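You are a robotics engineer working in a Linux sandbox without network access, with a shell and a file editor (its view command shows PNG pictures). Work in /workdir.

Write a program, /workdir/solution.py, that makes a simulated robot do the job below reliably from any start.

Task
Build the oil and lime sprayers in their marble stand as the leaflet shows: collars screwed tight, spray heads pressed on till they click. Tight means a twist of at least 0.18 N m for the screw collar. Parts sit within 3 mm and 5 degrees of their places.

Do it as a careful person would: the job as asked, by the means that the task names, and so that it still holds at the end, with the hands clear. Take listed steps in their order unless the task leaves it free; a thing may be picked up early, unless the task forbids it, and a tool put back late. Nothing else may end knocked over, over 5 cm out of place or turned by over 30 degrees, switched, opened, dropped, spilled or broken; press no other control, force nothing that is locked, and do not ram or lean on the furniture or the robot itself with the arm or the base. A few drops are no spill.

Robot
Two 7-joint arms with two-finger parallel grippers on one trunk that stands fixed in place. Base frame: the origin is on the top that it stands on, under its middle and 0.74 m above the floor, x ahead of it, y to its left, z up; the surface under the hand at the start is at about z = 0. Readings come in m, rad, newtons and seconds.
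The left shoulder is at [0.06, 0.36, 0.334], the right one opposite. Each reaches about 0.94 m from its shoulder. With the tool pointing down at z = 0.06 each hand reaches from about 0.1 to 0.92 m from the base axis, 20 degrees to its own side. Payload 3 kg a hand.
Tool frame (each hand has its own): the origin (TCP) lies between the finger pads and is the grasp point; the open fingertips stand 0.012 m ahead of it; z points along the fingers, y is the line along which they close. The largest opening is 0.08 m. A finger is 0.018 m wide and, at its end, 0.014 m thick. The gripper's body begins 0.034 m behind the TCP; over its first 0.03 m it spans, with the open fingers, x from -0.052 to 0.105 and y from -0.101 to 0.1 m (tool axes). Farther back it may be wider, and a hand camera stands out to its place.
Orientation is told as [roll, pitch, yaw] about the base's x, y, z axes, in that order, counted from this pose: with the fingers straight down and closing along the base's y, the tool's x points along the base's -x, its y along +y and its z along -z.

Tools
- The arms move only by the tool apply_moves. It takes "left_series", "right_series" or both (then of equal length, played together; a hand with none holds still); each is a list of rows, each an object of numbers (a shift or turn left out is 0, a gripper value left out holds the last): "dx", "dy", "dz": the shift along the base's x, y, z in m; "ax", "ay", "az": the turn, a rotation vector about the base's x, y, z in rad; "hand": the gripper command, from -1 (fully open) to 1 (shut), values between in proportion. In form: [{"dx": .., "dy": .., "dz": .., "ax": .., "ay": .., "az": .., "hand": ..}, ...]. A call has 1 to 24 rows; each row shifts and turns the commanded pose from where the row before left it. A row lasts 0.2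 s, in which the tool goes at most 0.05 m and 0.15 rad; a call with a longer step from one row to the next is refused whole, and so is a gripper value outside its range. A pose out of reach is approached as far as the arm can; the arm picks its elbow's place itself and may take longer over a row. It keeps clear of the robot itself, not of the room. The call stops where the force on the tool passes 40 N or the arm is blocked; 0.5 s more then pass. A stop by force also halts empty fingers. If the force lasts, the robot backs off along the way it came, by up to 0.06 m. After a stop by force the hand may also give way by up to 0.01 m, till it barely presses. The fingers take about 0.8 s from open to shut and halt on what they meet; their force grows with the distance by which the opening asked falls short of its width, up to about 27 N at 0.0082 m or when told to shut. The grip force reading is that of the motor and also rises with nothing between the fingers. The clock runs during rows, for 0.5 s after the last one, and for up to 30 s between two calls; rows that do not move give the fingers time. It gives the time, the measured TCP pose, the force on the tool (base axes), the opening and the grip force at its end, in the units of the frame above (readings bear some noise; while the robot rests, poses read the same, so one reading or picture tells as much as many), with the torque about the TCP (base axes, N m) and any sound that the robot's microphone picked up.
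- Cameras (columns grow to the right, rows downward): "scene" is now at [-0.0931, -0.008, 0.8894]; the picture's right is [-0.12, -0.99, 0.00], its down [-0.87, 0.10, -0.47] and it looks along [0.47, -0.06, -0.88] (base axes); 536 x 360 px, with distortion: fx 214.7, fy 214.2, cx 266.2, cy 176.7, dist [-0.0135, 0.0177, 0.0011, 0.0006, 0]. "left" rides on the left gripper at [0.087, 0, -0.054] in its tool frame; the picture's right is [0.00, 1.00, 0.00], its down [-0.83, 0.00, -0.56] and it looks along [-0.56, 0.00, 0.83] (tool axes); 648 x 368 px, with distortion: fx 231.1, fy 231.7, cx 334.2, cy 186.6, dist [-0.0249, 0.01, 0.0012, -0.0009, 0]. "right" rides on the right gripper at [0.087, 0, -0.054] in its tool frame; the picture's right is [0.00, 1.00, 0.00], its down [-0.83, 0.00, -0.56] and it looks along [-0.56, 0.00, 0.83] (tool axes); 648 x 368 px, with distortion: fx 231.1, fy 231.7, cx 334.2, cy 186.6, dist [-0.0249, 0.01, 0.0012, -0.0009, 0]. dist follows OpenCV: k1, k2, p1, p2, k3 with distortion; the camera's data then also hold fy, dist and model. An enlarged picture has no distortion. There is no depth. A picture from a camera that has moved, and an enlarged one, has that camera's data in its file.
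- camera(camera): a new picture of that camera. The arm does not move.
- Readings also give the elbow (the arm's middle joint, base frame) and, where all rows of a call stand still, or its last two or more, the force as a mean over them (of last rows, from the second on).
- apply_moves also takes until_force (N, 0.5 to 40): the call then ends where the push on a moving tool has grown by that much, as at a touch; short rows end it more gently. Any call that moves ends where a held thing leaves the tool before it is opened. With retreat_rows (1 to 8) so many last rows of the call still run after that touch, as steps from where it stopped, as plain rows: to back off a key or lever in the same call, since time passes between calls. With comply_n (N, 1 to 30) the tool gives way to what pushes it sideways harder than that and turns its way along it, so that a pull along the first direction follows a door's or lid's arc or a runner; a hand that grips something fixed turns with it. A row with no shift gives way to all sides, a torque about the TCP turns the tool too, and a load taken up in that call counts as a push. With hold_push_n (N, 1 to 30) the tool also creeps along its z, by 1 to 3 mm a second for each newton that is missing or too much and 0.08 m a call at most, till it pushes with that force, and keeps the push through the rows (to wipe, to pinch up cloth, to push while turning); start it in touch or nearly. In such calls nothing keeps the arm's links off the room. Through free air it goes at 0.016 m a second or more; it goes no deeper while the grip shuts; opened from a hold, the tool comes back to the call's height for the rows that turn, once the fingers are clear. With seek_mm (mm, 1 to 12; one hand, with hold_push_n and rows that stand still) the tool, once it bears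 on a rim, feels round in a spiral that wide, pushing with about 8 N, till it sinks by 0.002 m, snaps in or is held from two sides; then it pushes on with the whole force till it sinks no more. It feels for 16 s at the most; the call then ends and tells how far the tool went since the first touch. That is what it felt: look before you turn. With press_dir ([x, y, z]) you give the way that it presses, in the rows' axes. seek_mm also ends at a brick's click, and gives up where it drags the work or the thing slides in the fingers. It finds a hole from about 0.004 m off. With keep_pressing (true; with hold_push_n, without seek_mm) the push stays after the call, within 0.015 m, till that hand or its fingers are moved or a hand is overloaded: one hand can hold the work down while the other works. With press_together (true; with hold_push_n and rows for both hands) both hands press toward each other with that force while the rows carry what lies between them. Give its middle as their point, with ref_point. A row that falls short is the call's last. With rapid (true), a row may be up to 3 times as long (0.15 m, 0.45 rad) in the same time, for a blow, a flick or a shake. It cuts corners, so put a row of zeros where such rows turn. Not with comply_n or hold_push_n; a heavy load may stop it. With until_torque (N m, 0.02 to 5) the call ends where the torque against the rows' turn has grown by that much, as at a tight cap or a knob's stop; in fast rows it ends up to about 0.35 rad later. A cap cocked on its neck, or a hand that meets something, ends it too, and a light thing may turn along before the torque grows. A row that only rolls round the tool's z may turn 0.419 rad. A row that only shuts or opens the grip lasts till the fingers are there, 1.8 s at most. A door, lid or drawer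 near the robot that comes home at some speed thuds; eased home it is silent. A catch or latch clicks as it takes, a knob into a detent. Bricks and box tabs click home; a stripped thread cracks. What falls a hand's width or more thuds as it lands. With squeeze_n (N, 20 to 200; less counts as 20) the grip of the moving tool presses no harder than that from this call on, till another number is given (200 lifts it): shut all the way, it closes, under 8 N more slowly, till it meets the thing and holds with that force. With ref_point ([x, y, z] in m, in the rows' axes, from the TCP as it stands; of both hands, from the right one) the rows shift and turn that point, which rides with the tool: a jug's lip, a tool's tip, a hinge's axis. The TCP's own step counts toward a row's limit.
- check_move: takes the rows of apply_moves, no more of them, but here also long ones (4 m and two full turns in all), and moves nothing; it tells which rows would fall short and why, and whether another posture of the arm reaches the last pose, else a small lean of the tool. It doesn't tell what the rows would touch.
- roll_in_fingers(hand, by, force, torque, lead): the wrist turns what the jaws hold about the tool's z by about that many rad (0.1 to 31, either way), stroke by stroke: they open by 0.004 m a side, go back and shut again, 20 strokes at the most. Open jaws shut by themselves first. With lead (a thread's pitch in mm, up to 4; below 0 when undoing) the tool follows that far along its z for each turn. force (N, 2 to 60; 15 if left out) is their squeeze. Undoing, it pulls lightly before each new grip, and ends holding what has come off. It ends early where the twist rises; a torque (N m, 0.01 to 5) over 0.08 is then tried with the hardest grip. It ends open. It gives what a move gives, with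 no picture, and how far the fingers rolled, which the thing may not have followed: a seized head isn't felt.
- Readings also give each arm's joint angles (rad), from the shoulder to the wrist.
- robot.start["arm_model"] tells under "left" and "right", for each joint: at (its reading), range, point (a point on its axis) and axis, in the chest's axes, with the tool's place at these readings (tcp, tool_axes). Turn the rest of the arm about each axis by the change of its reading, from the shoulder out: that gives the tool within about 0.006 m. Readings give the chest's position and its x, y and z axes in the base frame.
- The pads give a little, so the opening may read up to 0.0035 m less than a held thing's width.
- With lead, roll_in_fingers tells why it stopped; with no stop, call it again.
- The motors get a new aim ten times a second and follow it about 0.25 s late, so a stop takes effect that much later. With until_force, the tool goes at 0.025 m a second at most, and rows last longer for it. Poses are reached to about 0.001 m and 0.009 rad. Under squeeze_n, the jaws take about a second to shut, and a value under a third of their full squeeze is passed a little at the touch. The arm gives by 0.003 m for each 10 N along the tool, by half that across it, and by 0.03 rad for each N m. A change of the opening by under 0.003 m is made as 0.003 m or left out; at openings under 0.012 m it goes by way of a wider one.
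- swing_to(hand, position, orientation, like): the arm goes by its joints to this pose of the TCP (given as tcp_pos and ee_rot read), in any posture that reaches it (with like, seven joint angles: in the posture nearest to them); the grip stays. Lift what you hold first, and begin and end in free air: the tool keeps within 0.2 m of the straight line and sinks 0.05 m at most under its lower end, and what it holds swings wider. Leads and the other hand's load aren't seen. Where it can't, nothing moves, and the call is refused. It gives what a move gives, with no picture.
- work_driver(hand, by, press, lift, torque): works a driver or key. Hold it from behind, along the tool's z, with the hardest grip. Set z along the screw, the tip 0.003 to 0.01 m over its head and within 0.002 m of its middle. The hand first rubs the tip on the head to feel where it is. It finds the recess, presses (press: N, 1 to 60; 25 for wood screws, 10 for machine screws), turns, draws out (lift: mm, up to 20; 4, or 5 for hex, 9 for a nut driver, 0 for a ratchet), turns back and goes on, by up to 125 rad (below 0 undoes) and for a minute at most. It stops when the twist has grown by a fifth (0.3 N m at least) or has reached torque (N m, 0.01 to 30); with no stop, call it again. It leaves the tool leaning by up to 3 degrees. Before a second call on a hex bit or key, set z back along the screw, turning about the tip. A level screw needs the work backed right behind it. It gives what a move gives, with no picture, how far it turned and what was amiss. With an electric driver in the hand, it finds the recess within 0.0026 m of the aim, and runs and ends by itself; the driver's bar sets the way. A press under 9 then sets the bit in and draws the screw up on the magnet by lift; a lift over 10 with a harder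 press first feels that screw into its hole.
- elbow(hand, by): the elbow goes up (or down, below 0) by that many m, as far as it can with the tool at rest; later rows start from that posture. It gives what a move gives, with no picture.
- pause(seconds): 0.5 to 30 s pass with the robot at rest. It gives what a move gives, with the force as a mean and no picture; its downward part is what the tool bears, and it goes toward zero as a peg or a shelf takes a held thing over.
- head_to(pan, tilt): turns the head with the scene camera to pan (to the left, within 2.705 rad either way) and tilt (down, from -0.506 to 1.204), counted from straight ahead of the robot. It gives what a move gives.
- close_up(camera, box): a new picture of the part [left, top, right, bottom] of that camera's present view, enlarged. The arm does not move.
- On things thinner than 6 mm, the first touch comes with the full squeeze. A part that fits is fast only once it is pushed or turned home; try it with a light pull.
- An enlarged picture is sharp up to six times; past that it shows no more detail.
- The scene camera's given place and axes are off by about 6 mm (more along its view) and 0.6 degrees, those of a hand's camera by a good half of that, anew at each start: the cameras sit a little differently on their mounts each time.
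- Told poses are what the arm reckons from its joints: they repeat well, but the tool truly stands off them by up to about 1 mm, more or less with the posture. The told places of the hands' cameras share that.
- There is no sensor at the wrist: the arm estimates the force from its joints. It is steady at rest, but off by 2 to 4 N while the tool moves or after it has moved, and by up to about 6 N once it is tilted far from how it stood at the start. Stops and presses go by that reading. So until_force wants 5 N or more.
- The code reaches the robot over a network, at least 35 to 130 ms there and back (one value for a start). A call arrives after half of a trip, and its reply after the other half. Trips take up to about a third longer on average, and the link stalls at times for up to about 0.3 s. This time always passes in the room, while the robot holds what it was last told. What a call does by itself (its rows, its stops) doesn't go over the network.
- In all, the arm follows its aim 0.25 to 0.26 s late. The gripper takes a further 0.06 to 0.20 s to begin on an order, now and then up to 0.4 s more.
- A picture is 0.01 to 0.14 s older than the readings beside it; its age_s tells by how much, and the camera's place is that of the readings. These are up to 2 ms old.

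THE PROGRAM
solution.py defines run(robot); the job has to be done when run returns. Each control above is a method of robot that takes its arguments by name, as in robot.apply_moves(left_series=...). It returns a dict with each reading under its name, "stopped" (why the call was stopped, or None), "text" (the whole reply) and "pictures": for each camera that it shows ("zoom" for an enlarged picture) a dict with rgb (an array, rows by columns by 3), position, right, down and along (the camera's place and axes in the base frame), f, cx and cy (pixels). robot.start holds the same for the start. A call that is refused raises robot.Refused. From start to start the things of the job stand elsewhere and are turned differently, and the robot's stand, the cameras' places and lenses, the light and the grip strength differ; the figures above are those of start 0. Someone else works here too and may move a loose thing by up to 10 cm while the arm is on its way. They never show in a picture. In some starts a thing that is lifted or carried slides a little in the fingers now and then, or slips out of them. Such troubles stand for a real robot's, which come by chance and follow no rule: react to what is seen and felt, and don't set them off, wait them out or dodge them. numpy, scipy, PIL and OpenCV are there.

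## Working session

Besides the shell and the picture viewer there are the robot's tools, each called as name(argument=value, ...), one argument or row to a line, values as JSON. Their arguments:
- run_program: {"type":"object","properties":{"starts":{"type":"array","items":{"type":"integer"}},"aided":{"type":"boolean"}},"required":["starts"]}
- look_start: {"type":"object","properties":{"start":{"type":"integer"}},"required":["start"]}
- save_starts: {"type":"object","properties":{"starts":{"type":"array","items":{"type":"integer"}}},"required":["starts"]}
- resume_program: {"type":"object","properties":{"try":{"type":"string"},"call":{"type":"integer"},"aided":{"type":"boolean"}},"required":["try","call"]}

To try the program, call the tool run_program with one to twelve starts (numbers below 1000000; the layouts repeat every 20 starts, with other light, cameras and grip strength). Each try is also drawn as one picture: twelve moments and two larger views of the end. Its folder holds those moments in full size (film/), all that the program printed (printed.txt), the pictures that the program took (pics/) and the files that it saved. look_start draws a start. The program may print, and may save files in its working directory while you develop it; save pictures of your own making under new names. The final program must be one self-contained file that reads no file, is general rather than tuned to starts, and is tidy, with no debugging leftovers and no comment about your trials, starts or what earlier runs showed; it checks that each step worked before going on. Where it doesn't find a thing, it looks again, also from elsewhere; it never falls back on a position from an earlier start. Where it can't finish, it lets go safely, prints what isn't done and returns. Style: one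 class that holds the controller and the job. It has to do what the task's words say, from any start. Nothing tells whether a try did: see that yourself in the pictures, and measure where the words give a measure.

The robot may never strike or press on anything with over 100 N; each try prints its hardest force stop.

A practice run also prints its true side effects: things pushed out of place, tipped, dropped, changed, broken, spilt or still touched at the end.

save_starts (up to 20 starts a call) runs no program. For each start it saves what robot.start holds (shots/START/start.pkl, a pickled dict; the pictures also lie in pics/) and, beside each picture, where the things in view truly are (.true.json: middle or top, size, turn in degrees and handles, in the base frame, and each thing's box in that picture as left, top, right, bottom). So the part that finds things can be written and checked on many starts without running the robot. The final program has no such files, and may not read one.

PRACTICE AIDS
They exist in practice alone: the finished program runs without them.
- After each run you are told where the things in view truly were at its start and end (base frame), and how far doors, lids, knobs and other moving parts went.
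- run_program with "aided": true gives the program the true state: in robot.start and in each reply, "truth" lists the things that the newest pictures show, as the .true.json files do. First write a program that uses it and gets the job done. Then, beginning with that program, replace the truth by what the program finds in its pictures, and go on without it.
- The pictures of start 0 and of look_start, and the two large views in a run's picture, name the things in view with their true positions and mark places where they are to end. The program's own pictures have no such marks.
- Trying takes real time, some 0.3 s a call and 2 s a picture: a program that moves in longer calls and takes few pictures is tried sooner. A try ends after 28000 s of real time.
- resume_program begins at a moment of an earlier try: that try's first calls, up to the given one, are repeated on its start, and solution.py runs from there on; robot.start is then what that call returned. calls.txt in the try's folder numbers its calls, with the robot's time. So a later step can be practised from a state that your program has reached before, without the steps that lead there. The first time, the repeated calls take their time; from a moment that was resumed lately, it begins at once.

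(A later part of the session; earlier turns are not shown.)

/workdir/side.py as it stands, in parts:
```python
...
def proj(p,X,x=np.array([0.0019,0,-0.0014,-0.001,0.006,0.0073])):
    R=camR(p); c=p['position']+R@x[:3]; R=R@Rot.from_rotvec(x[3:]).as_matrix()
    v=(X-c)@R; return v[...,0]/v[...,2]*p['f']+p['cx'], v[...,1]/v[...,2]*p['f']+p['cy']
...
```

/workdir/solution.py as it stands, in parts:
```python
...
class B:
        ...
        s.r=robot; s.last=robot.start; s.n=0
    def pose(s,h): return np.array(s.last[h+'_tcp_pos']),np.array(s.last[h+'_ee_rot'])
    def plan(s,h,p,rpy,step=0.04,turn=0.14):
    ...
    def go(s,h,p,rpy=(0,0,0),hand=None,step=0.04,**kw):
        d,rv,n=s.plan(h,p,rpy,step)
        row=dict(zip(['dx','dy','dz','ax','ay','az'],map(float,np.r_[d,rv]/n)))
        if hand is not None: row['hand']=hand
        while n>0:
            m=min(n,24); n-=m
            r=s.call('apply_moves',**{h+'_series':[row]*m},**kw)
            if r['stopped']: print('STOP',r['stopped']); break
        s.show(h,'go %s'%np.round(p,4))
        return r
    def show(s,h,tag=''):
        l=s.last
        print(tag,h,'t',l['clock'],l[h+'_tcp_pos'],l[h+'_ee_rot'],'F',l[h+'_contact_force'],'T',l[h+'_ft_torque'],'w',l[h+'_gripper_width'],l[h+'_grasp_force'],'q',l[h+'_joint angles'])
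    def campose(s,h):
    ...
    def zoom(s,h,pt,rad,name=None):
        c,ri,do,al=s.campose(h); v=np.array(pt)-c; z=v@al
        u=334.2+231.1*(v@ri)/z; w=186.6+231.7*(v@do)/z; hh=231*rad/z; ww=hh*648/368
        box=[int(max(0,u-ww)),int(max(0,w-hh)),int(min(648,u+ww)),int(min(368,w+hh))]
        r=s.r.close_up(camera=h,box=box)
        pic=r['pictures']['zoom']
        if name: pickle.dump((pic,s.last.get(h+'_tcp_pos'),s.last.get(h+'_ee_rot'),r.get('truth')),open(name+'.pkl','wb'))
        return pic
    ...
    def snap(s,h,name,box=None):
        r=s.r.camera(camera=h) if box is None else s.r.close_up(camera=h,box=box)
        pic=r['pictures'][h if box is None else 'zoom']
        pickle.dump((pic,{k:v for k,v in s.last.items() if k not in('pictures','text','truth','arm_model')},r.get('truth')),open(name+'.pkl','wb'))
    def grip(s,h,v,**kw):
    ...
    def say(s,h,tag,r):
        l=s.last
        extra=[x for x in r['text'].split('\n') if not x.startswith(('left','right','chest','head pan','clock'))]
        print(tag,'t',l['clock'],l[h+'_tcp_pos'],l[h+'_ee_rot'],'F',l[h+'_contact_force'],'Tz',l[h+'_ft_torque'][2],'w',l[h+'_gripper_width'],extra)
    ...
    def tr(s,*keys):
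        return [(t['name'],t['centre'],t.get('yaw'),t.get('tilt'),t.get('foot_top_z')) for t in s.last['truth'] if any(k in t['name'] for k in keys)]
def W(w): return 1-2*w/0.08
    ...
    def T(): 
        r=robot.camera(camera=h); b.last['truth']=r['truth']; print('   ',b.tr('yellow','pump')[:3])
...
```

View /workdir/my/m.png

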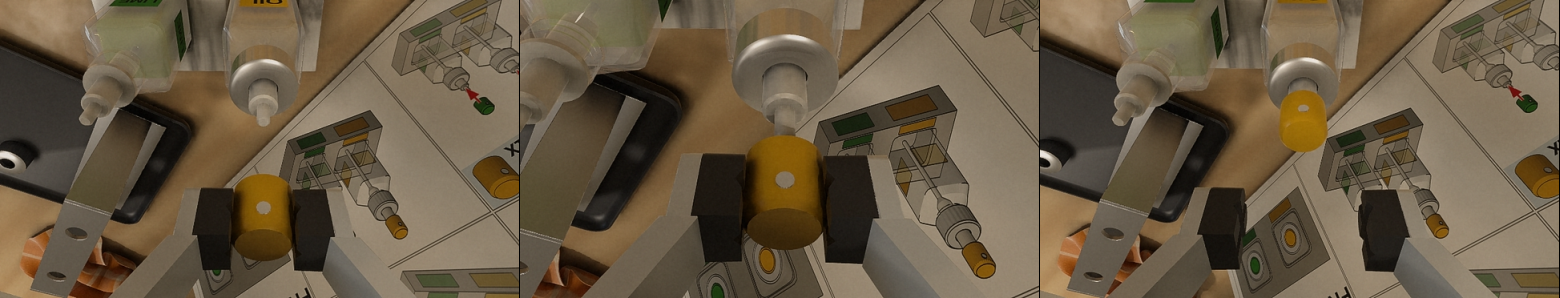

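```bash
cd /workdir
cat > aided.py <<'EOF'
import numpy as np, cv2, pickle
from scipy.spatial.transform import Rotation as Rot
np.set_printoptions(precision=4,suppress=True,linewidth=170)
DOWN=np.diag([-1.,1,-1]); SIDE={'left':1,'right':-1}
def rz(a): return Rot.from_rotvec([0,0,a]).as_matrix()
def wrap(a,p=2*np.pi): return (a+p/2)%p-p/2
KIND={'bottle':dict(h=0.104,grip=0.076,open=0.062,w=0.044,carry=0.245,seat=0.008),
      'pump':dict(h=0.122,grip=0.110,open=0.030,w=0.012,carry=0.275,seat=0.018),
      'collar':dict(h=0.016,grip=0.0145,open=0.046,w=0.033,carry=0.185,seat=0.110),
      'head':dict(h=0.018,grip=0.015,open=0.032,w=0.0185,carry=0.185,seat=0.1313)}
class Job:
    def __init__(s,robot):
        s.robot=robot; s.now=dict(robot.start); s.active=None; s.n=0; s.T={}; s.home={}
        s.note(robot.start['truth'])
    def note(s,truth):
        for t in truth:
            n=t['name']
            if n in('spray pump','screw collar'):
                prev=[k for k in s.T if k.startswith(n)]
                if len(prev)<2 and all(np.linalg.norm(np.subtract(s.T[k]['centre'],t['centre']))>0.03 for k in prev): n+=str(len(prev))
                elif getattr(s,'held',None) in prev and np.linalg.norm(s.pos(s.active)[:2]-t['centre'][:2])<0.025 and abs(s.pos(s.active)[2]-t['centre'][2])<0.08: n=s.held
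                else: n=min(prev,key=lambda k:np.linalg.norm(np.subtract(s.T[k]['centre'],t['centre'])))
            if n in s.T and n!=getattr(s,'held',None):
                d=np.subtract(t['centre'],s.T[n]['centre'])
                if np.linalg.norm(d)>0.0035 or abs(wrap(t.get('yaw',0)-s.T[n].get('yaw',0),360))>6 and 'collar' not in n: print('!! MOVED',s.now['clock'],s.stage,n,s.T[n]['centre'],d,s.T[n].get('yaw'),t.get('yaw'),t.get('tilt'))
            s.T[n]=t
    def call(s,name,**k):
        r=getattr(s.robot,name)(**k); s.now.update(r)
        x=[l for l in r['text'].split('\n') if not l.startswith(('left','right','chest','head pan','clock','stops so'))]
        if x and name not in('close_up','camera','check_move') and not(len(x)==1 and 'as much as was asked' in x[0]): print('  msg',s.now['clock'],s.stage,x)
        return r
    def pos(s,h): return np.array(s.now[h+'_tcp_pos'])
    def rot(s,h): return Rot.from_euler('xyz',s.now[h+'_ee_rot']).as_matrix()@DOWN
    def bearing(s,h,p): return np.arctan2(p[1]-0.36*SIDE[h],p[0]-0.06)
    def yaw(s,h):
        g=s.bearing(h,s.pos(h))+SIDE[h]*s.now[h+'_joint angles'][6]
        return g+wrap(s.now[h+'_ee_rot'][2]-g)
    def wound(s,h,p,yaw):
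        mid=s.bearing(h,p)-SIDE[h]*0.785
        return mid+wrap(yaw-mid), abs(wrap(yaw-mid))
    def rows(s,h,p,yaw,step):
        p0=s.pos(h); y0=s.yaw(h); tilt=Rot.from_matrix(rz(-y0)@s.rot(h)@DOWN).as_rotvec()
        n=max(np.linalg.norm(p-p0)/step,abs(yaw-y0)/0.135,np.linalg.norm(tilt)/0.05)
        w=np.ones(max(1,int(np.ceil(n)))) if n<=2 else np.r_[0.3,0.7,np.ones(int(np.ceil(n-2))),0.7,0.3]
        t=np.r_[0,np.cumsum(w)/w.sum()]
        R=[Rot.from_rotvec([0,0,y0+(yaw-y0)*a])*Rot.from_rotvec(tilt*(1-a)) for a in t]
        return [dict(zip(('dx','dy','dz','ax','ay','az'),map(float,np.r_[(p-p0)*(t[i+1]-t[i]),(R[i+1]*R[i].inv()).as_rotvec()]))) for i in range(len(w))]
    def move(s,h,p,yaw,width=None,step=0.04,**k):
        p=np.array(p,float); rows=s.rows(h,p,yaw,step)
        if width is not None: rows[0]['hand']=1-width/0.04
        for i in range(0,len(rows),24):
            r=s.call('apply_moves',**{h+'_series':rows[i:i+24]},**k)
            if r['stopped']: return False
        if np.linalg.norm(s.pos(h)-p)>0.004: print('!! SHORT',s.stage,h,p,s.pos(h),s.now[h+'_joint angles'])
        return True
    def settle(s,h,p,yaw):
        for _ in range(3):
            if np.linalg.norm(s.pos(h)-p)<0.0005: break
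            s.move(h,p,yaw,step=0.02)
    def shift(s,h,dz,step,**k):
        n=min(24,int(np.ceil(abs(dz)/step))); return s.call('apply_moves',**{h+'_series':[{'dz':dz/n}]*n},**k)
    def jaws(s,h,w): s.call('apply_moves',**{h+'_series':[{'hand':1-w/0.04}]})
    def park(s,h):
        p=s.pos(h)
        if p[2]<0.3: s.move(h,[p[0],p[1],0.33 if p[0]>0.43 else max(p[2],0.22)],s.yaw(h))
        s.move(h,[0.42,0.62*SIDE[h],0.36],0)
    def use(s,h):
        if s.active not in(None,h): s.park(s.active)
        s.active=h
    def look(s,cam,name,pt=None,rad=None):
        if pt is None: r=s.call('camera',camera=cam); pic=r['pictures'][cam]
        else:
            if cam=='scene': p=s.robot.start['pictures']['scene']; c=p['position']; A=np.c_[p['right'],p['down'],p['along']]
            else: p=s.robot.start['pictures'][cam]; R=s.rot(cam); c=s.pos(cam)+R@[0.087,0,-0.053]; A=R@np.array([[0,-0.827,-0.562],[1,0,0],[0,-0.562,0.827]])
            v=(np.array(pt)-c)@A; H,W=p['rgb'].shape[:2]; hh=min(H/2,p['f']*rad/v[2]); ww=hh*W/H
            u=np.clip(p['cx']+p['f']*v[0]/v[2],ww,W-ww); w=np.clip(p['cy']+p['f']*v[1]/v[2],hh,H-hh)
            r=s.call('close_up',camera=cam,box=[int(u-ww),int(w-hh),int(u+ww),int(w+hh)]); pic=r['pictures']['zoom']
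        s.note(r['truth']); s.n+=1
        st={k:v for k,v in s.now.items() if k not in('pictures','text','truth','arm_model')}
        pickle.dump(({k:v for k,v in pic.items() if k!='rgb'},cv2.imencode('.png',pic['rgb'])[1],st,dict(s.T),cam,s.stage,getattr(s,'target',None)),open(f'v{s.n:03d}_{name}.pkl','wb'))
    def foot(s,n): t=s.T[n]; return np.array([*t['centre'][:2],t['foot_top_z'][0]]),np.radians(t['yaw'])
    def pocket(s,i):
        p,a=s.foot('marble stand'); return p+rz(a)@[0.037*(2*i-1),0,0],a
    def obstacles(s,skip):
        o=[(0.06,0.36,0.075,1),(0.06,-0.36,0.075,1),(0.0,0,0.06,1)]
        for n,t in s.T.items():
            if n==skip: continue
            x,y=t['centre'][:2]
            if n=='pump holder':
                a=np.radians(t['yaw']); o+=[(x+d*np.cos(a),y+d*np.sin(a),0.02,0.107) for d in np.linspace(-0.06,0.06,9)]
            elif 'bottle' in n: o+=[(x,y,0.029,t['foot_top_z'][0]+0.088),(x,y,0.014,t['foot_top_z'][1])]
            elif 'spray' in n and 'leaflet' not in n or 'collar' in n: o.append((x,y,t['size'][0]/2,t['foot_top_z'][1]))
        return np.array(o)
    def clearance(s,p,yaw,w,o):
        d=[(0,y,0.024,0.034) for y in np.linspace(-0.08,0.08,9)]+[(0,y,0.033,0.06) for y in np.linspace(-0.07,0.07,7)]
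        d+=[(-0.034,0,0.024,0.042),(0.092,0,0.022,0.047),(0.055,0,0.015,0.07),(0,0,0.05,0.1),(0,0.06,0.03,0.1),(0,-0.06,0.03,0.1)]
        d+=[(0,k*(w/2+e),r,z) for k in(-1,1) for e,r,z in((0.008,0.011,-0.012),(0.016,0.013,0.012))]
        d=np.array(d); xy=p[:2]+d[:,:2]@(rz(yaw)@DOWN)[:2,:2].T
        gap=np.linalg.norm(xy[:,None]-o[None,:,:2],axis=2)-d[:,2:3]-o[:,2]
        return np.where(p[2]+d[:,3:4]<o[:,3]+0.004,gap,1).min()
    def choose(s,kind,name,i):
        K=KIND[kind]; p,a=s.foot(name); q,b=s.pocket(i); p=p+[0,0,K['grip']]; q=q+[0,0,K['seat']+K['grip']]
        def pen(h): 
            r=np.array([np.linalg.norm(x[:2]-[0.06,0.36*SIDE[h]]) for x in(p,q)])
            return 3*np.maximum(0,0.335-r).sum()+np.maximum(0,r-0.70).sum()+0.01*(h!=s.active)
        h=min(SIDE,key=pen); o=s.obstacles(name); best=[]
        grid=np.radians(np.arange(-180,180,10))
        picks=a+np.arange(4)*np.pi/2 if kind=='bottle' else a+grid
        for y in picks:
            y,off=s.wound(h,p,y); c1=s.clearance(p,y,K['open'],o)
            places={'bottle':b+np.arange(4)*np.pi/2,'head':[y+b-a]}.get(kind,b+np.arange(4)*np.pi/2)
            for z in places:
                z,off2=s.wound(h,q,z); c2=s.clearance(q,z,K['open'],o[np.linalg.norm(o[:,:2]-q[:2],axis=1)>0.02])
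                cost=100*(max(0,0.015-c1)+max(0,0.015-c2))+10*(max(0,off-2.5)+max(0,off2-2.5))+0.1*abs(z-y)+0.1*abs(wrap(y-a-np.pi/2))*(3 if kind in('head','pump') else 1)
                if kind!='head': cost+=0.4*abs(np.cos(z-b))
                best.append((cost,y,z,c1,c2))
        c,y,z,c1,c2=min(best); print(s.now['clock'],name,h,'yaw %.2f %.2f clear %.3f %.3f'%(y,z,c1,c2))
        return h,y,z-b
    def inhand(s,h,name,tag):
        t=s.T[name]; d=rz(-s.yaw(h))@(np.array(t['centre'])-s.pos(h)); k=KIND[s.kind]; d[2]+=k['grip']-k['h']/2
        if np.abs(d).max()>0.002 or t['tilt']>1: print('!! INHAND',s.now['clock'],tag,name,d,'tilt',t['tilt'],'yaw',t['yaw'],'w',s.now[h+'_gripper_width'])
        return d
    def do(s,kind,name,i):
        K=KIND[kind]; s.kind=kind; s.stage='approach'; s.target=name; s.held=None
        s.look('scene','scene',[0.33,0,0.05],0.27)
        for attempt in range(4):
            h,y,rel=s.choose(kind,name,i); s.use(h); p,a=s.foot(name)
            if s.pos(h)[2]<0.2: s.shift(h,0.2-s.pos(h)[2],0.04)
            s.move(h,[p[0],p[1],max(0.2,p[2]+K['h']+0.09)],y,width=K['open']); s.look(h,'far_'+kind)
            if np.linalg.norm(s.foot(name)[0]-p)>0.004: continue
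            s.move(h,p+[0,0,K['h']+0.04],y); s.look(h,'near_'+kind,p+[0,0,K['h']-min(K['h']/2,0.04)],0.055 if kind in('bottle','pump') else 0.035)
            if np.linalg.norm(s.foot(name)[0]-p)<=0.004: break
            s.shift(h,0.2-s.pos(h)[2],0.04)
        s.stage='grasp'; s.settle(h,p+[0,0,K['h']+0.016],y)
        r=s.shift(h,K['grip']-K['h']-0.016,0.005,until_force=8)
        if r['stopped']: print('!! GRASP STOP',s.pos(h),p)
        s.look(h,'at_'+kind,s.pos(h)+[0,0,-0.02 if kind=='bottle' else 0],0.045 if kind=='bottle' else 0.025)
        s.jaws(h,0); s.held=name; s.stage='lift'
        s.shift(h,K['carry']-s.pos(h)[2],0.02)
        box={'bottle':(0.03,0.045),'pump':(0.035,0.055)}.get(kind,(0.003,0.022))
        def held(tag): s.look(h,'held_'+kind,s.pos(h)-[0,0,box[0]],box[1]); return s.inhand(h,name,tag)
        held('lifted'); s.stage='carry'
        for attempt in range(3):
            q,b=s.pocket(i); z=s.wound(h,q,b+rel)[0]
            s.move(h,[q[0],q[1],K['carry']],z,step=0.03); s.look(h,'stand_'+kind,(q+s.foot('marble stand')[0])/2+[0,0,0.05],0.085); d=held('over')
            if np.linalg.norm(s.pocket(i)[0]-q)<0.004: break
        if s.now[h+'_gripper_width']<K['w']-0.004: print('!! LOST',name,s.T[name]); s.look(h,'lost'); s.park(h); s.look('scene','lost_scene',[0.33,0,0.05],0.27); print(s.T[name]); return False
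        s.stage='insert'; gap={'bottle':0.028,'pump':0.10,'collar':0.04,'head':0.022}[kind]
        if kind in('collar','head'):
            s.move(h,q+[0,0,K['seat']+K['grip']+gap+0.008],z); s.look(h,'post_'+kind,q+[0,0,0.127],0.028)
            q=np.r_[min((t['centre'][:2] for n,t in s.T.items() if n.startswith('spray pump')),key=lambda c:np.linalg.norm(c-q[:2])),0]
        d=held('near'); d=np.where(np.abs(d)>0.0015,d,0)
        s.settle(h,q+[0,0,K['seat']+K['grip']+gap]-rz(z)@d,z)
        if kind=='pump': s.shift(h,-0.05,0.01,until_force=8); gap-=0.05
        r=s.shift(h,-gap-0.005,0.004,until_force=7)
        e=s.pos(h)[2]+d[2]-K['seat']-K['grip']
        if abs(e)>0.0015: print('!! SEAT',name,e)
        if kind=='collar':
            r=s.call('roll_in_fingers',hand=h,by=24,force=60,torque=0.35,lead=3)
        if kind=='head':
            r=s.shift(h,-0.009,0.001,until_force=24)
        s.jaws(h,K['w']+0.012); s.shift(h,0.19-s.pos(h)[2],0.03); s.look(h,'done_'+kind,q+[0,0,0.11],0.045); s.held=None
        t=s.T[name]; print('   placed',t['centre'],t['yaw'],t['tilt'],t['foot_top_z'],'stand',s.pocket(i)[0],s.T['marble stand']['yaw'])
        return abs(t['foot_top_z'][0]-K['seat'])<0.012
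    def run(s):
        s.stage='start'
        for h in SIDE: s.park(h)
        s.look('scene','scene0',[0.33,0,0.05],0.27)
        s.look('scene','sceneL',[0.33,0.15,0.05],0.15); s.look('scene','sceneR',[0.33,-0.17,0.05],0.15)
        for kind,names in(('bottle',['oil sprayer bottle','lime juice bottle']),('pump',['spray pump0','spray pump1']),('collar',['screw collar0','screw collar1']),('head',['yellow spray head','green spray head'])):
            for i,n in enumerate(names):
                if not s.do(kind,n,i): return
        s.park(s.active); s.look('scene','end',[0.33,0,0.05],0.27)
def run(robot): Job(robot).run()
EOF
cp aided.py solution.py
```

```text
(no output)
```

run_program(
  starts=[19],
  aided=true,
)

```text
start 19: the program ran to its end; ended at 115 s after 102 calls; force stops 0; side effects: none; picture: runs/013_start19/film.png
truly, at the start (base frame, m): marble stand middle [0.249, -0.09, 0.015], turned 158.0 degrees; oil sprayer bottle middle [0.317, 0.167, 0.056], turned -90.0 degrees; spray pump middle [0.302, -0.252, 0.074], turned -84.0 degrees; lime juice bottle middle [0.317, 0.077, 0.056], turned -90.0 degrees; spray pump middle [0.31, -0.324, 0.074], turned -84.0 degrees; screw collar middle [0.212, -0.258, 0.012], turned -84.0 degrees; yellow spray head middle [0.229, 0.082, 0.013], turned -90.0 degrees; screw collar middle [0.221, -0.338, 0.012], turned -84.0 degrees; green spray head middle [0.229, 0.162, 0.013], turned -90.0 degrees; sprayer leaflet middle [0.525, -0.096, 0.133], turned -90.0 degrees; orange napkin middle [0.414, -0.525, 0.019], its own corners [[0.477, -0.49, 0.018], [0.509, -0.611, 0.021], [0.394, -0.645, 0.001], [0.337, -0.42, 0.001]], 38% lying open; pump holder middle [0.306, -0.288,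 0.056], turned -84.0 degrees; black tray middle [0.261, -0.293, 0.007], turned -84.0 degrees
truly, at the end (base frame, m): marble stand middle [0.249, -0.09, 0.015], turned 158.0 degrees; oil sprayer bottle middle [0.284, -0.103, 0.06], turned -112.0 degrees; spray pump middle [0.284, -0.104, 0.079], turned 158.0 degrees; lime juice bottle middle [0.215, -0.076, 0.06], turned -112.0 degrees; spray pump middle [0.215, -0.076, 0.079], turned 159.0 degrees; screw collar middle [0.212, -0.258, 0.012], turned -84.0 degrees; screw collar middle [0.221, -0.338, 0.012], turned -84.0 degrees; pump holder middle [0.306, -0.288, 0.056], turned -84.0 degrees; grey tray middle [0.277, 0.122, 0.007], turned -90.0 degrees; black tray middle [0.261, -0.293, 0.007], turned -84.0 degrees; sprayer leaflet middle [0.525, -0.096, 0.133], turned -90.0 degrees; orange napkin middle [0.414, -0.525, 0.019], its own corners [[0.477, -0.49, 0.018], [0.509, -0.611, 0.021], [0.394, -0.645, 0.001], [0.337, -0.42, 0.001]], 38% lying open
6.3 oil sprayer bottle right yaw 1.57 1.19 clear 0.058 0.048
   placed [0.284, -0.103, 0.06] -112.0 0 [0.008, 0.112] stand [ 0.2833 -0.1039  0.    ] 158.0
33.1 lime juice bottle left yaw 0.00 -0.38 clear 0.067 0.043
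   placed [0.215, -0.076, 0.06] -112.0 0 [0.008, 0.112] stand [ 0.2147 -0.0761  0.    ] 158.0
61.1 spray pump0 left yaw 0.10 -1.95 clear 0.016 0.138
   placed [0.284, -0.104, 0.079] 158.0 0 [0.018, 0.14] stand [ 0.2833 -0.1039  0.    ] 158.0
88.0 spray pump1 left yaw 0.10 -1.95 clear 0.064 0.018
!! MOVED 115.0 insert spray pump0 [0.284, -0.104, 0.079] [-0.069  0.028  0.   ] 158.0 159.0 0
   placed [0.216, -0.075, 0.226] 158.0 0 [0.165, 0.287] stand [ 0.2147 -0.0761  0.    ] 158.0
```

```bash
cd /workdir; d=$(ls -d runs/* | tail -1); echo $d; cut -c1-220 $d/printed.txt; du -sh $d; df -h . | tail -1
```

```text
runs/013_start19
6.3 oil sprayer bottle right yaw 1.57 1.19 clear 0.058 0.048
   placed [0.284, -0.103, 0.06] -112.0 0 [0.008, 0.112] stand [ 0.2833 -0.1039  0.    ] 158.0
33.1 lime juice bottle left yaw 0.00 -0.38 clear 0.067 0.043
   placed [0.215, -0.076, 0.06] -112.0 0 [0.008, 0.112] stand [ 0.2147 -0.0761  0.    ] 158.0
61.1 spray pump0 left yaw 0.10 -1.95 clear 0.016 0.138
   placed [0.284, -0.104, 0.079] 158.0 0 [0.018, 0.14] stand [ 0.2833 -0.1039  0.    ] 158.0
88.0 spray pump1 left yaw 0.10 -1.95 clear 0.064 0.018
!! MOVED 115.0 insert spray pump0 [0.284, -0.104, 0.079] [-0.069  0.028  0.   ] 158.0 159.0 0
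   placed [0.216, -0.075, 0.226] 158.0 0 [0.165, 0.287] stand [ 0.2147 -0.0761  0.    ] 158.0
29M	runs/013_start19
/dev/vda        252G  1.6G   80G   2% /
```

```bash
cd /workdir && cat aided.py && ls runs
```

```text
import numpy as np, cv2, pickle
from scipy.spatial.transform import Rotation as Rot
np.set_printoptions(precision=4,suppress=True,linewidth=170)
DOWN=np.diag([-1.,1,-1]); SIDE={'left':1,'right':-1}
def rz(a): return Rot.from_rotvec([0,0,a]).as_matrix()
def wrap(a,p=2*np.pi): return (a+p/2)%p-p/2
KIND={'bottle':dict(h=0.104,grip=0.076,open=0.062,w=0.044,carry=0.245,seat=0.008),
      'pump':dict(h=0.122,grip=0.110,open=0.030,w=0.012,carry=0.275,seat=0.018),
      'collar':dict(h=0.016,grip=0.0145,open=0.046,w=0.033,carry=0.185,seat=0.110),
      'head':dict(h=0.018,grip=0.015,open=0.032,w=0.0185,carry=0.185,seat=0.1313)}
class Job:
    def __init__(s,robot):
        s.robot=robot; s.now=dict(robot.start); s.active=None; s.n=0; s.T={}; s.home={}
        s.note(robot.start['truth'])
    def note(s,truth):
        for t in truth:
            n=t['name']
            if n in('spray pump','screw collar'):
                prev=[k for k in s.T if k.startswith(n)]
                if len(prev)<2 and all(np.linalg.norm(np.subtract(s.T[k]['centre'],t['centre']))>0.03 for k in prev): n+=str(len(prev))
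                elif getattr(s,'held',None) in prev and np.linalg.norm(s.pos(s.active)[:2]-t['centre'][:2])<0.025 and abs(s.pos(s.active)[2]-t['centre'][2])<0.08: n=s.held
                else: n=min(prev,key=lambda k:np.linalg.norm(np.subtract(s.T[k]['centre'],t['centre'])))
            if n in s.T and n!=getattr(s,'held',None):
                d=np.subtract(t['centre'],s.T[n]['centre'])
                if np.linalg.norm(d)>0.0035 or abs(wrap(t.get('yaw',0)-s.T[n].get('yaw',0),360))>6 and 'collar' not in n: print('!! MOVED',s.now['clock'],s.stage,n,s.T[n]['centre'],d,s.T[n].get('yaw'),t.get('yaw'),t.get('tilt'))
            s.T[n]=t
    def call(s,name,**k):
        r=getattr(s.robot,name)(**k); s.now.update(r)
        x=[l for l in r['text'].split('\n') if not l.startswith(('left','right','chest','head pan','clock','stops so'))]
        if x and name not in('close_up','camera','check_move') and not(len(x)==1 and 'as much as was asked' in x[0]): print('  msg',s.now['clock'],s.stage,x)
        return r
    def pos(s,h): return np.array(s.now[h+'_tcp_pos'])
    def rot(s,h): return Rot.from_euler('xyz',s.now[h+'_ee_rot']).as_matrix()@DOWN
    def bearing(s,h,p): return np.arctan2(p[1]-0.36*SIDE[h],p[0]-0.06)
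    def yaw(s,h):
        g=s.bearing(h,s.pos(h))+SIDE[h]*s.now[h+'_joint angles'][6]
        return g+wrap(s.now[h+'_ee_rot'][2]-g)
    def wound(s,h,p,yaw):
        mid=s.bearing(h,p)-SIDE[h]*0.785
        return mid+wrap(yaw-mid), abs(wrap(yaw-mid))
    def rows(s,h,p,yaw,step):
        p0=s.pos(h); y0=s.yaw(h); tilt=Rot.from_matrix(rz(-y0)@s.rot(h)@DOWN).as_rotvec()
        n=max(np.linalg.norm(p-p0)/step,abs(yaw-y0)/0.135,np.linalg.norm(tilt)/0.05)
        w=np.ones(max(1,int(np.ceil(n)))) if n<=2 else np.r_[0.3,0.7,np.ones(int(np.ceil(n-2))),0.7,0.3]
        t=np.r_[0,np.cumsum(w)/w.sum()]
        R=[Rot.from_rotvec([0,0,y0+(yaw-y0)*a])*Rot.from_rotvec(tilt*(1-a)) for a in t]
        return [dict(zip(('dx','dy','dz','ax','ay','az'),map(float,np.r_[(p-p0)*(t[i+1]-t[i]),(R[i+1]*R[i].inv()).as_rotvec()]))) for i in range(len(w))]
    def move(s,h,p,yaw,width=None,step=0.04,**k):
        p=np.array(p,float); rows=s.rows(h,p,yaw,step)
        if width is not None: rows[0]['hand']=1-width/0.04
        for i in range(0,len(rows),24):
            r=s.call('apply_moves',**{h+'_series':rows[i:i+24]},**k)
            if r['stopped']: return False
        if np.linalg.norm(s.pos(h)-p)>0.004: print('!! SHORT',s.stage,h,p,s.pos(h),s.now[h+'_joint angles'])
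        return True
    def settle(s,h,p,yaw):
        for _ in range(3):
            if np.linalg.norm(s.pos(h)-p)<0.0005: break
            s.move(h,p,yaw,step=0.02)
    def shift(s,h,dz,step,**k):
        n=min(24,int(np.ceil(abs(dz)/step))); return s.call('apply_moves',**{h+'_series':[{'dz':dz/n}]*n},**k)
    def jaws(s,h,w): s.call('apply_moves',**{h+'_series':[{'hand':1-w/0.04}]})
    def park(s,h):
        p=s.pos(h)
        if p[2]<0.3: s.move(h,[p[0],p[1],0.33 if p[0]>0.43 else max(p[2],0.22)],s.yaw(h))
        s.move(h,[0.42,0.62*SIDE[h],0.36],0)
    def use(s,h):
        if s.active not in(None,h): s.park(s.active)
        s.active=h
    def look(s,cam,name,pt=None,rad=None):
        if pt is None: r=s.call('camera',camera=cam); pic=r['pictures'][cam]
        else:
            if cam=='scene': p=s.robot.start['pictures']['scene']; c=p['position']; A=np.c_[p['right'],p['down'],p['along']]
            else: p=s.robot.start['pictures'][cam]; R=s.rot(cam); c=s.pos(cam)+R@[0.087,0,-0.053]; A=R@np.array([[0,-0.827,-0.562],[1,0,0],[0,-0.562,0.827]])
            v=(np.array(pt)-c)@A; H,W=p['rgb'].shape[:2]; hh=min(H/2,p['f']*rad/v[2]); ww=hh*W/H
            u=np.clip(p['cx']+p['f']*v[0]/v[2],ww,W-ww); w=np.clip(p['cy']+p['f']*v[1]/v[2],hh,H-hh)
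            r=s.call('close_up',camera=cam,box=[int(u-ww),int(w-hh),int(u+ww),int(w+hh)]); pic=r['pictures']['zoom']
        s.note(r['truth']); s.n+=1
        st={k:v for k,v in s.now.items() if k not in('pictures','text','truth','arm_model')}
        pickle.dump(({k:v for k,v in pic.items() if k!='rgb'},cv2.imencode('.png',pic['rgb'])[1],st,dict(s.T),cam,s.stage,getattr(s,'target',None)),open(f'v{s.n:03d}_{name}.pkl','wb'))
    def foot(s,n): t=s.T[n]; return np.array([*t['centre'][:2],t['foot_top_z'][0]]),np.radians(t['yaw'])
    def pocket(s,i):
        p,a=s.foot('marble stand'); return p+rz(a)@[0.037*(2*i-1),0,0],a
    def obstacles(s,skip):
        o=[(0.06,0.36,0.075,1),(0.06,-0.36,0.075,1),(0.0,0,0.06,1)]
        for n,t in s.T.items():
            if n==skip: continue
            x,y=t['centre'][:2]
            if n=='pump holder':
                a=np.radians(t['yaw']); o+=[(x+d*np.cos(a),y+d*np.sin(a),0.02,0.107) for d in np.linspace(-0.06,0.06,9)]
            elif 'bottle' in n: o+=[(x,y,0.029,t['foot_top_z'][0]+0.088),(x,y,0.014,t['foot_top_z'][1])]
            elif 'spray' in n and 'leaflet' not in n or 'collar' in n: o.append((x,y,t['size'][0]/2,t['foot_top_z'][1]))
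        return np.array(o)
    def clearance(s,p,yaw,w,o):
        d=[(0,y,0.024,0.034) for y in np.linspace(-0.08,0.08,9)]+[(0,y,0.033,0.06) for y in np.linspace(-0.07,0.07,7)]
        d+=[(-0.034,0,0.024,0.042),(0.092,0,0.022,0.047),(0.055,0,0.015,0.07),(0,0,0.05,0.1),(0,0.06,0.03,0.1),(0,-0.06,0.03,0.1)]
        d+=[(0,k*(w/2+e),r,z) for k in(-1,1) for e,r,z in((0.008,0.011,-0.012),(0.016,0.013,0.012))]
        d=np.array(d); xy=p[:2]+d[:,:2]@(rz(yaw)@DOWN)[:2,:2].T
        gap=np.linalg.norm(xy[:,None]-o[None,:,:2],axis=2)-d[:,2:3]-o[:,2]
        return np.where(p[2]+d[:,3:4]<o[:,3]+0.004,gap,1).min()
    def choose(s,kind,name,i):
        K=KIND[kind]; p,a=s.foot(name); q,b=s.pocket(i); p=p+[0,0,K['grip']]; q=q+[0,0,K['seat']+K['grip']]
        def pen(h): 
            r=np.array([np.linalg.norm(x[:2]-[0.06,0.36*SIDE[h]]) for x in(p,q)])
            return 3*np.maximum(0,0.335-r).sum()+np.maximum(0,r-0.70).sum()+0.01*(h!=s.active)
        h=min(SIDE,key=pen); o=s.obstacles(name); best=[]
        grid=np.radians(np.arange(-180,180,10))
        picks=a+np.arange(4)*np.pi/2 if kind=='bottle' else a+grid
        for y in picks:
            y,off=s.wound(h,p,y); c1=s.clearance(p,y,K['open'],o)
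            places={'bottle':b+np.arange(4)*np.pi/2,'head':[y+b-a]}.get(kind,b+np.arange(4)*np.pi/2)
            for z in places:
                z,off2=s.wound(h,q,z); c2=s.clearance(q,z,K['open'],o[np.linalg.norm(o[:,:2]-q[:2],axis=1)>0.02])
                cost=100*(max(0,0.015-c1)+max(0,0.015-c2))+10*(max(0,off-2.5)+max(0,off2-2.5))+0.1*abs(z-y)+0.1*abs(wrap(y-a-np.pi/2))*(3 if kind in('head','pump') else 1)
                if kind!='head': cost+=0.4*abs(np.cos(z-b))
                best.append((cost,y,z,c1,c2))
        c,y,z,c1,c2=min(best); print(s.now['clock'],name,h,'yaw %.2f %.2f clear %.3f %.3f'%(y,z,c1,c2))
        return h,y,z-b
    def inhand(s,h,name,tag):
        t=s.T[name]; d=rz(-s.yaw(h))@(np.array(t['centre'])-s.pos(h)); k=KIND[s.kind]; d[2]+=k['grip']-k['h']/2
        if np.abs(d).max()>0.002 or t['tilt']>1: print('!! INHAND',s.now['clock'],tag,name,d,'tilt',t['tilt'],'yaw',t['yaw'],'w',s.now[h+'_gripper_width'])
        return d
    def do(s,kind,name,i):
        K=KIND[kind]; s.kind=kind; s.stage='approach'; s.target=name; s.held=None
        s.look('scene','scene',[0.33,0,0.05],0.27)
        for attempt in range(4):
            h,y,rel=s.choose(kind,name,i); s.use(h); p,a=s.foot(name)
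            if s.pos(h)[2]<0.2: s.shift(h,0.2-s.pos(h)[2],0.04)
            s.move(h,[p[0],p[1],max(0.2,p[2]+K['h']+0.09)],y,width=K['open']); s.look(h,'far_'+kind)
            if np.linalg.norm(s.foot(name)[0]-p)>0.004: continue
            s.move(h,p+[0,0,K['h']+0.04],y); s.look(h,'near_'+kind,p+[0,0,K['h']-min(K['h']/2,0.04)],0.055 if kind in('bottle','pump') else 0.035)
            if np.linalg.norm(s.foot(name)[0]-p)<=0.004: break
            s.shift(h,0.2-s.pos(h)[2],0.04)
        s.stage='grasp'; s.settle(h,p+[0,0,K['h']+0.016],y)
        r=s.shift(h,K['grip']-K['h']-0.016,0.005,until_force=8)
        if r['stopped']: print('!! GRASP STOP',s.pos(h),p)
        s.look(h,'at_'+kind,s.pos(h)+[0,0,-0.02 if kind=='bottle' else 0],0.045 if kind=='bottle' else 0.025)
        s.jaws(h,0); s.held=name; s.stage='lift'
        s.shift(h,K['carry']-s.pos(h)[2],0.02)
        box={'bottle':(0.03,0.045),'pump':(0.035,0.055)}.get(kind,(0.003,0.022))
        def held(tag): s.look(h,'held_'+kind,s.pos(h)-[0,0,box[0]],box[1]); return s.inhand(h,name,tag)
        held('lifted'); s.stage='carry'
        for attempt in range(3):
            q,b=s.pocket(i); z=s.wound(h,q,b+rel)[0]
            s.move(h,[q[0],q[1],K['carry']],z,step=0.03); s.look(h,'stand_'+kind,(q+s.foot('marble stand')[0])/2+[0,0,0.05],0.085); d=held('over')
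            if np.linalg.norm(s.pocket(i)[0]-q)<0.004: break
        if s.now[h+'_gripper_width']<K['w']-0.004: print('!! LOST',name,s.T[name]); s.look(h,'lost'); s.park(h); s.look('scene','lost_scene',[0.33,0,0.05],0.27); print(s.T[name]); return False
        s.stage='insert'; gap={'bottle':0.028,'pump':0.10,'collar':0.04,'head':0.022}[kind]
        if kind in('collar','head'):
            s.move(h,q+[0,0,K['seat']+K['grip']+gap+0.008],z); s.look(h,'post_'+kind,q+[0,0,0.127],0.028)
            q=np.r_[min((t['centre'][:2] for n,t in s.T.items() if n.startswith('spray pump')),key=lambda c:np.linalg.norm(c-q[:2])),0]
        d=held('near'); d=np.where(np.abs(d)>0.0015,d,0)
        s.settle(h,q+[0,0,K['seat']+K['grip']+gap]-rz(z)@d,z)
        if kind=='pump': s.shift(h,-0.05,0.01,until_force=8); gap-=0.05
        r=s.shift(h,-gap-0.005,0.004,until_force=7)
        e=s.pos(h)[2]+d[2]-K['seat']-K['grip']
        if abs(e)>0.0015: print('!! SEAT',name,e)
        if kind=='collar':
            r=s.call('roll_in_fingers',hand=h,by=24,force=60,torque=0.35,lead=3)
        if kind=='head':
            r=s.shift(h,-0.009,0.001,until_force=24)
        s.jaws(h,K['w']+0.012); s.shift(h,0.19-s.pos(h)[2],0.03); s.look(h,'done_'+kind,q+[0,0,0.11],0.045); s.held=None
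        t=s.T[name]; print('   placed',t['centre'],t['yaw'],t['tilt'],t['foot_top_z'],'stand',s.pocket(i)[0],s.T['marble stand']['yaw'])
        return abs(t['foot_top_z'][0]-K['seat'])<0.012
    def run(s):
        s.stage='start'
        for h in SIDE: s.park(h)
        s.look('scene','scene0',[0.33,0,0.05],0.27)
        s.look('scene','sceneL',[0.33,0.15,0.05],0.15); s.look('scene','sceneR',[0.33,-0.17,0.05],0.15)
        for kind,names in(('bottle',['oil sprayer bottle','lime juice bottle']),('pump',['spray pump0','spray pump1']),('collar',['screw collar0','screw collar1']),('head',['yellow spray head','green spray head'])):
            for i,n in enumerate(names):
                if not s.do(kind,n,i): return
        s.park(s.active); s.look('scene','end',[0.33,0,0.05],0.27)
def run(robot): Job(robot).run()
002_start0
003_start0
004_start0
005_start0
006_start0
007_start0
008_start0
009_start0
010_start0
011_start0
012_start0
013_start19
```

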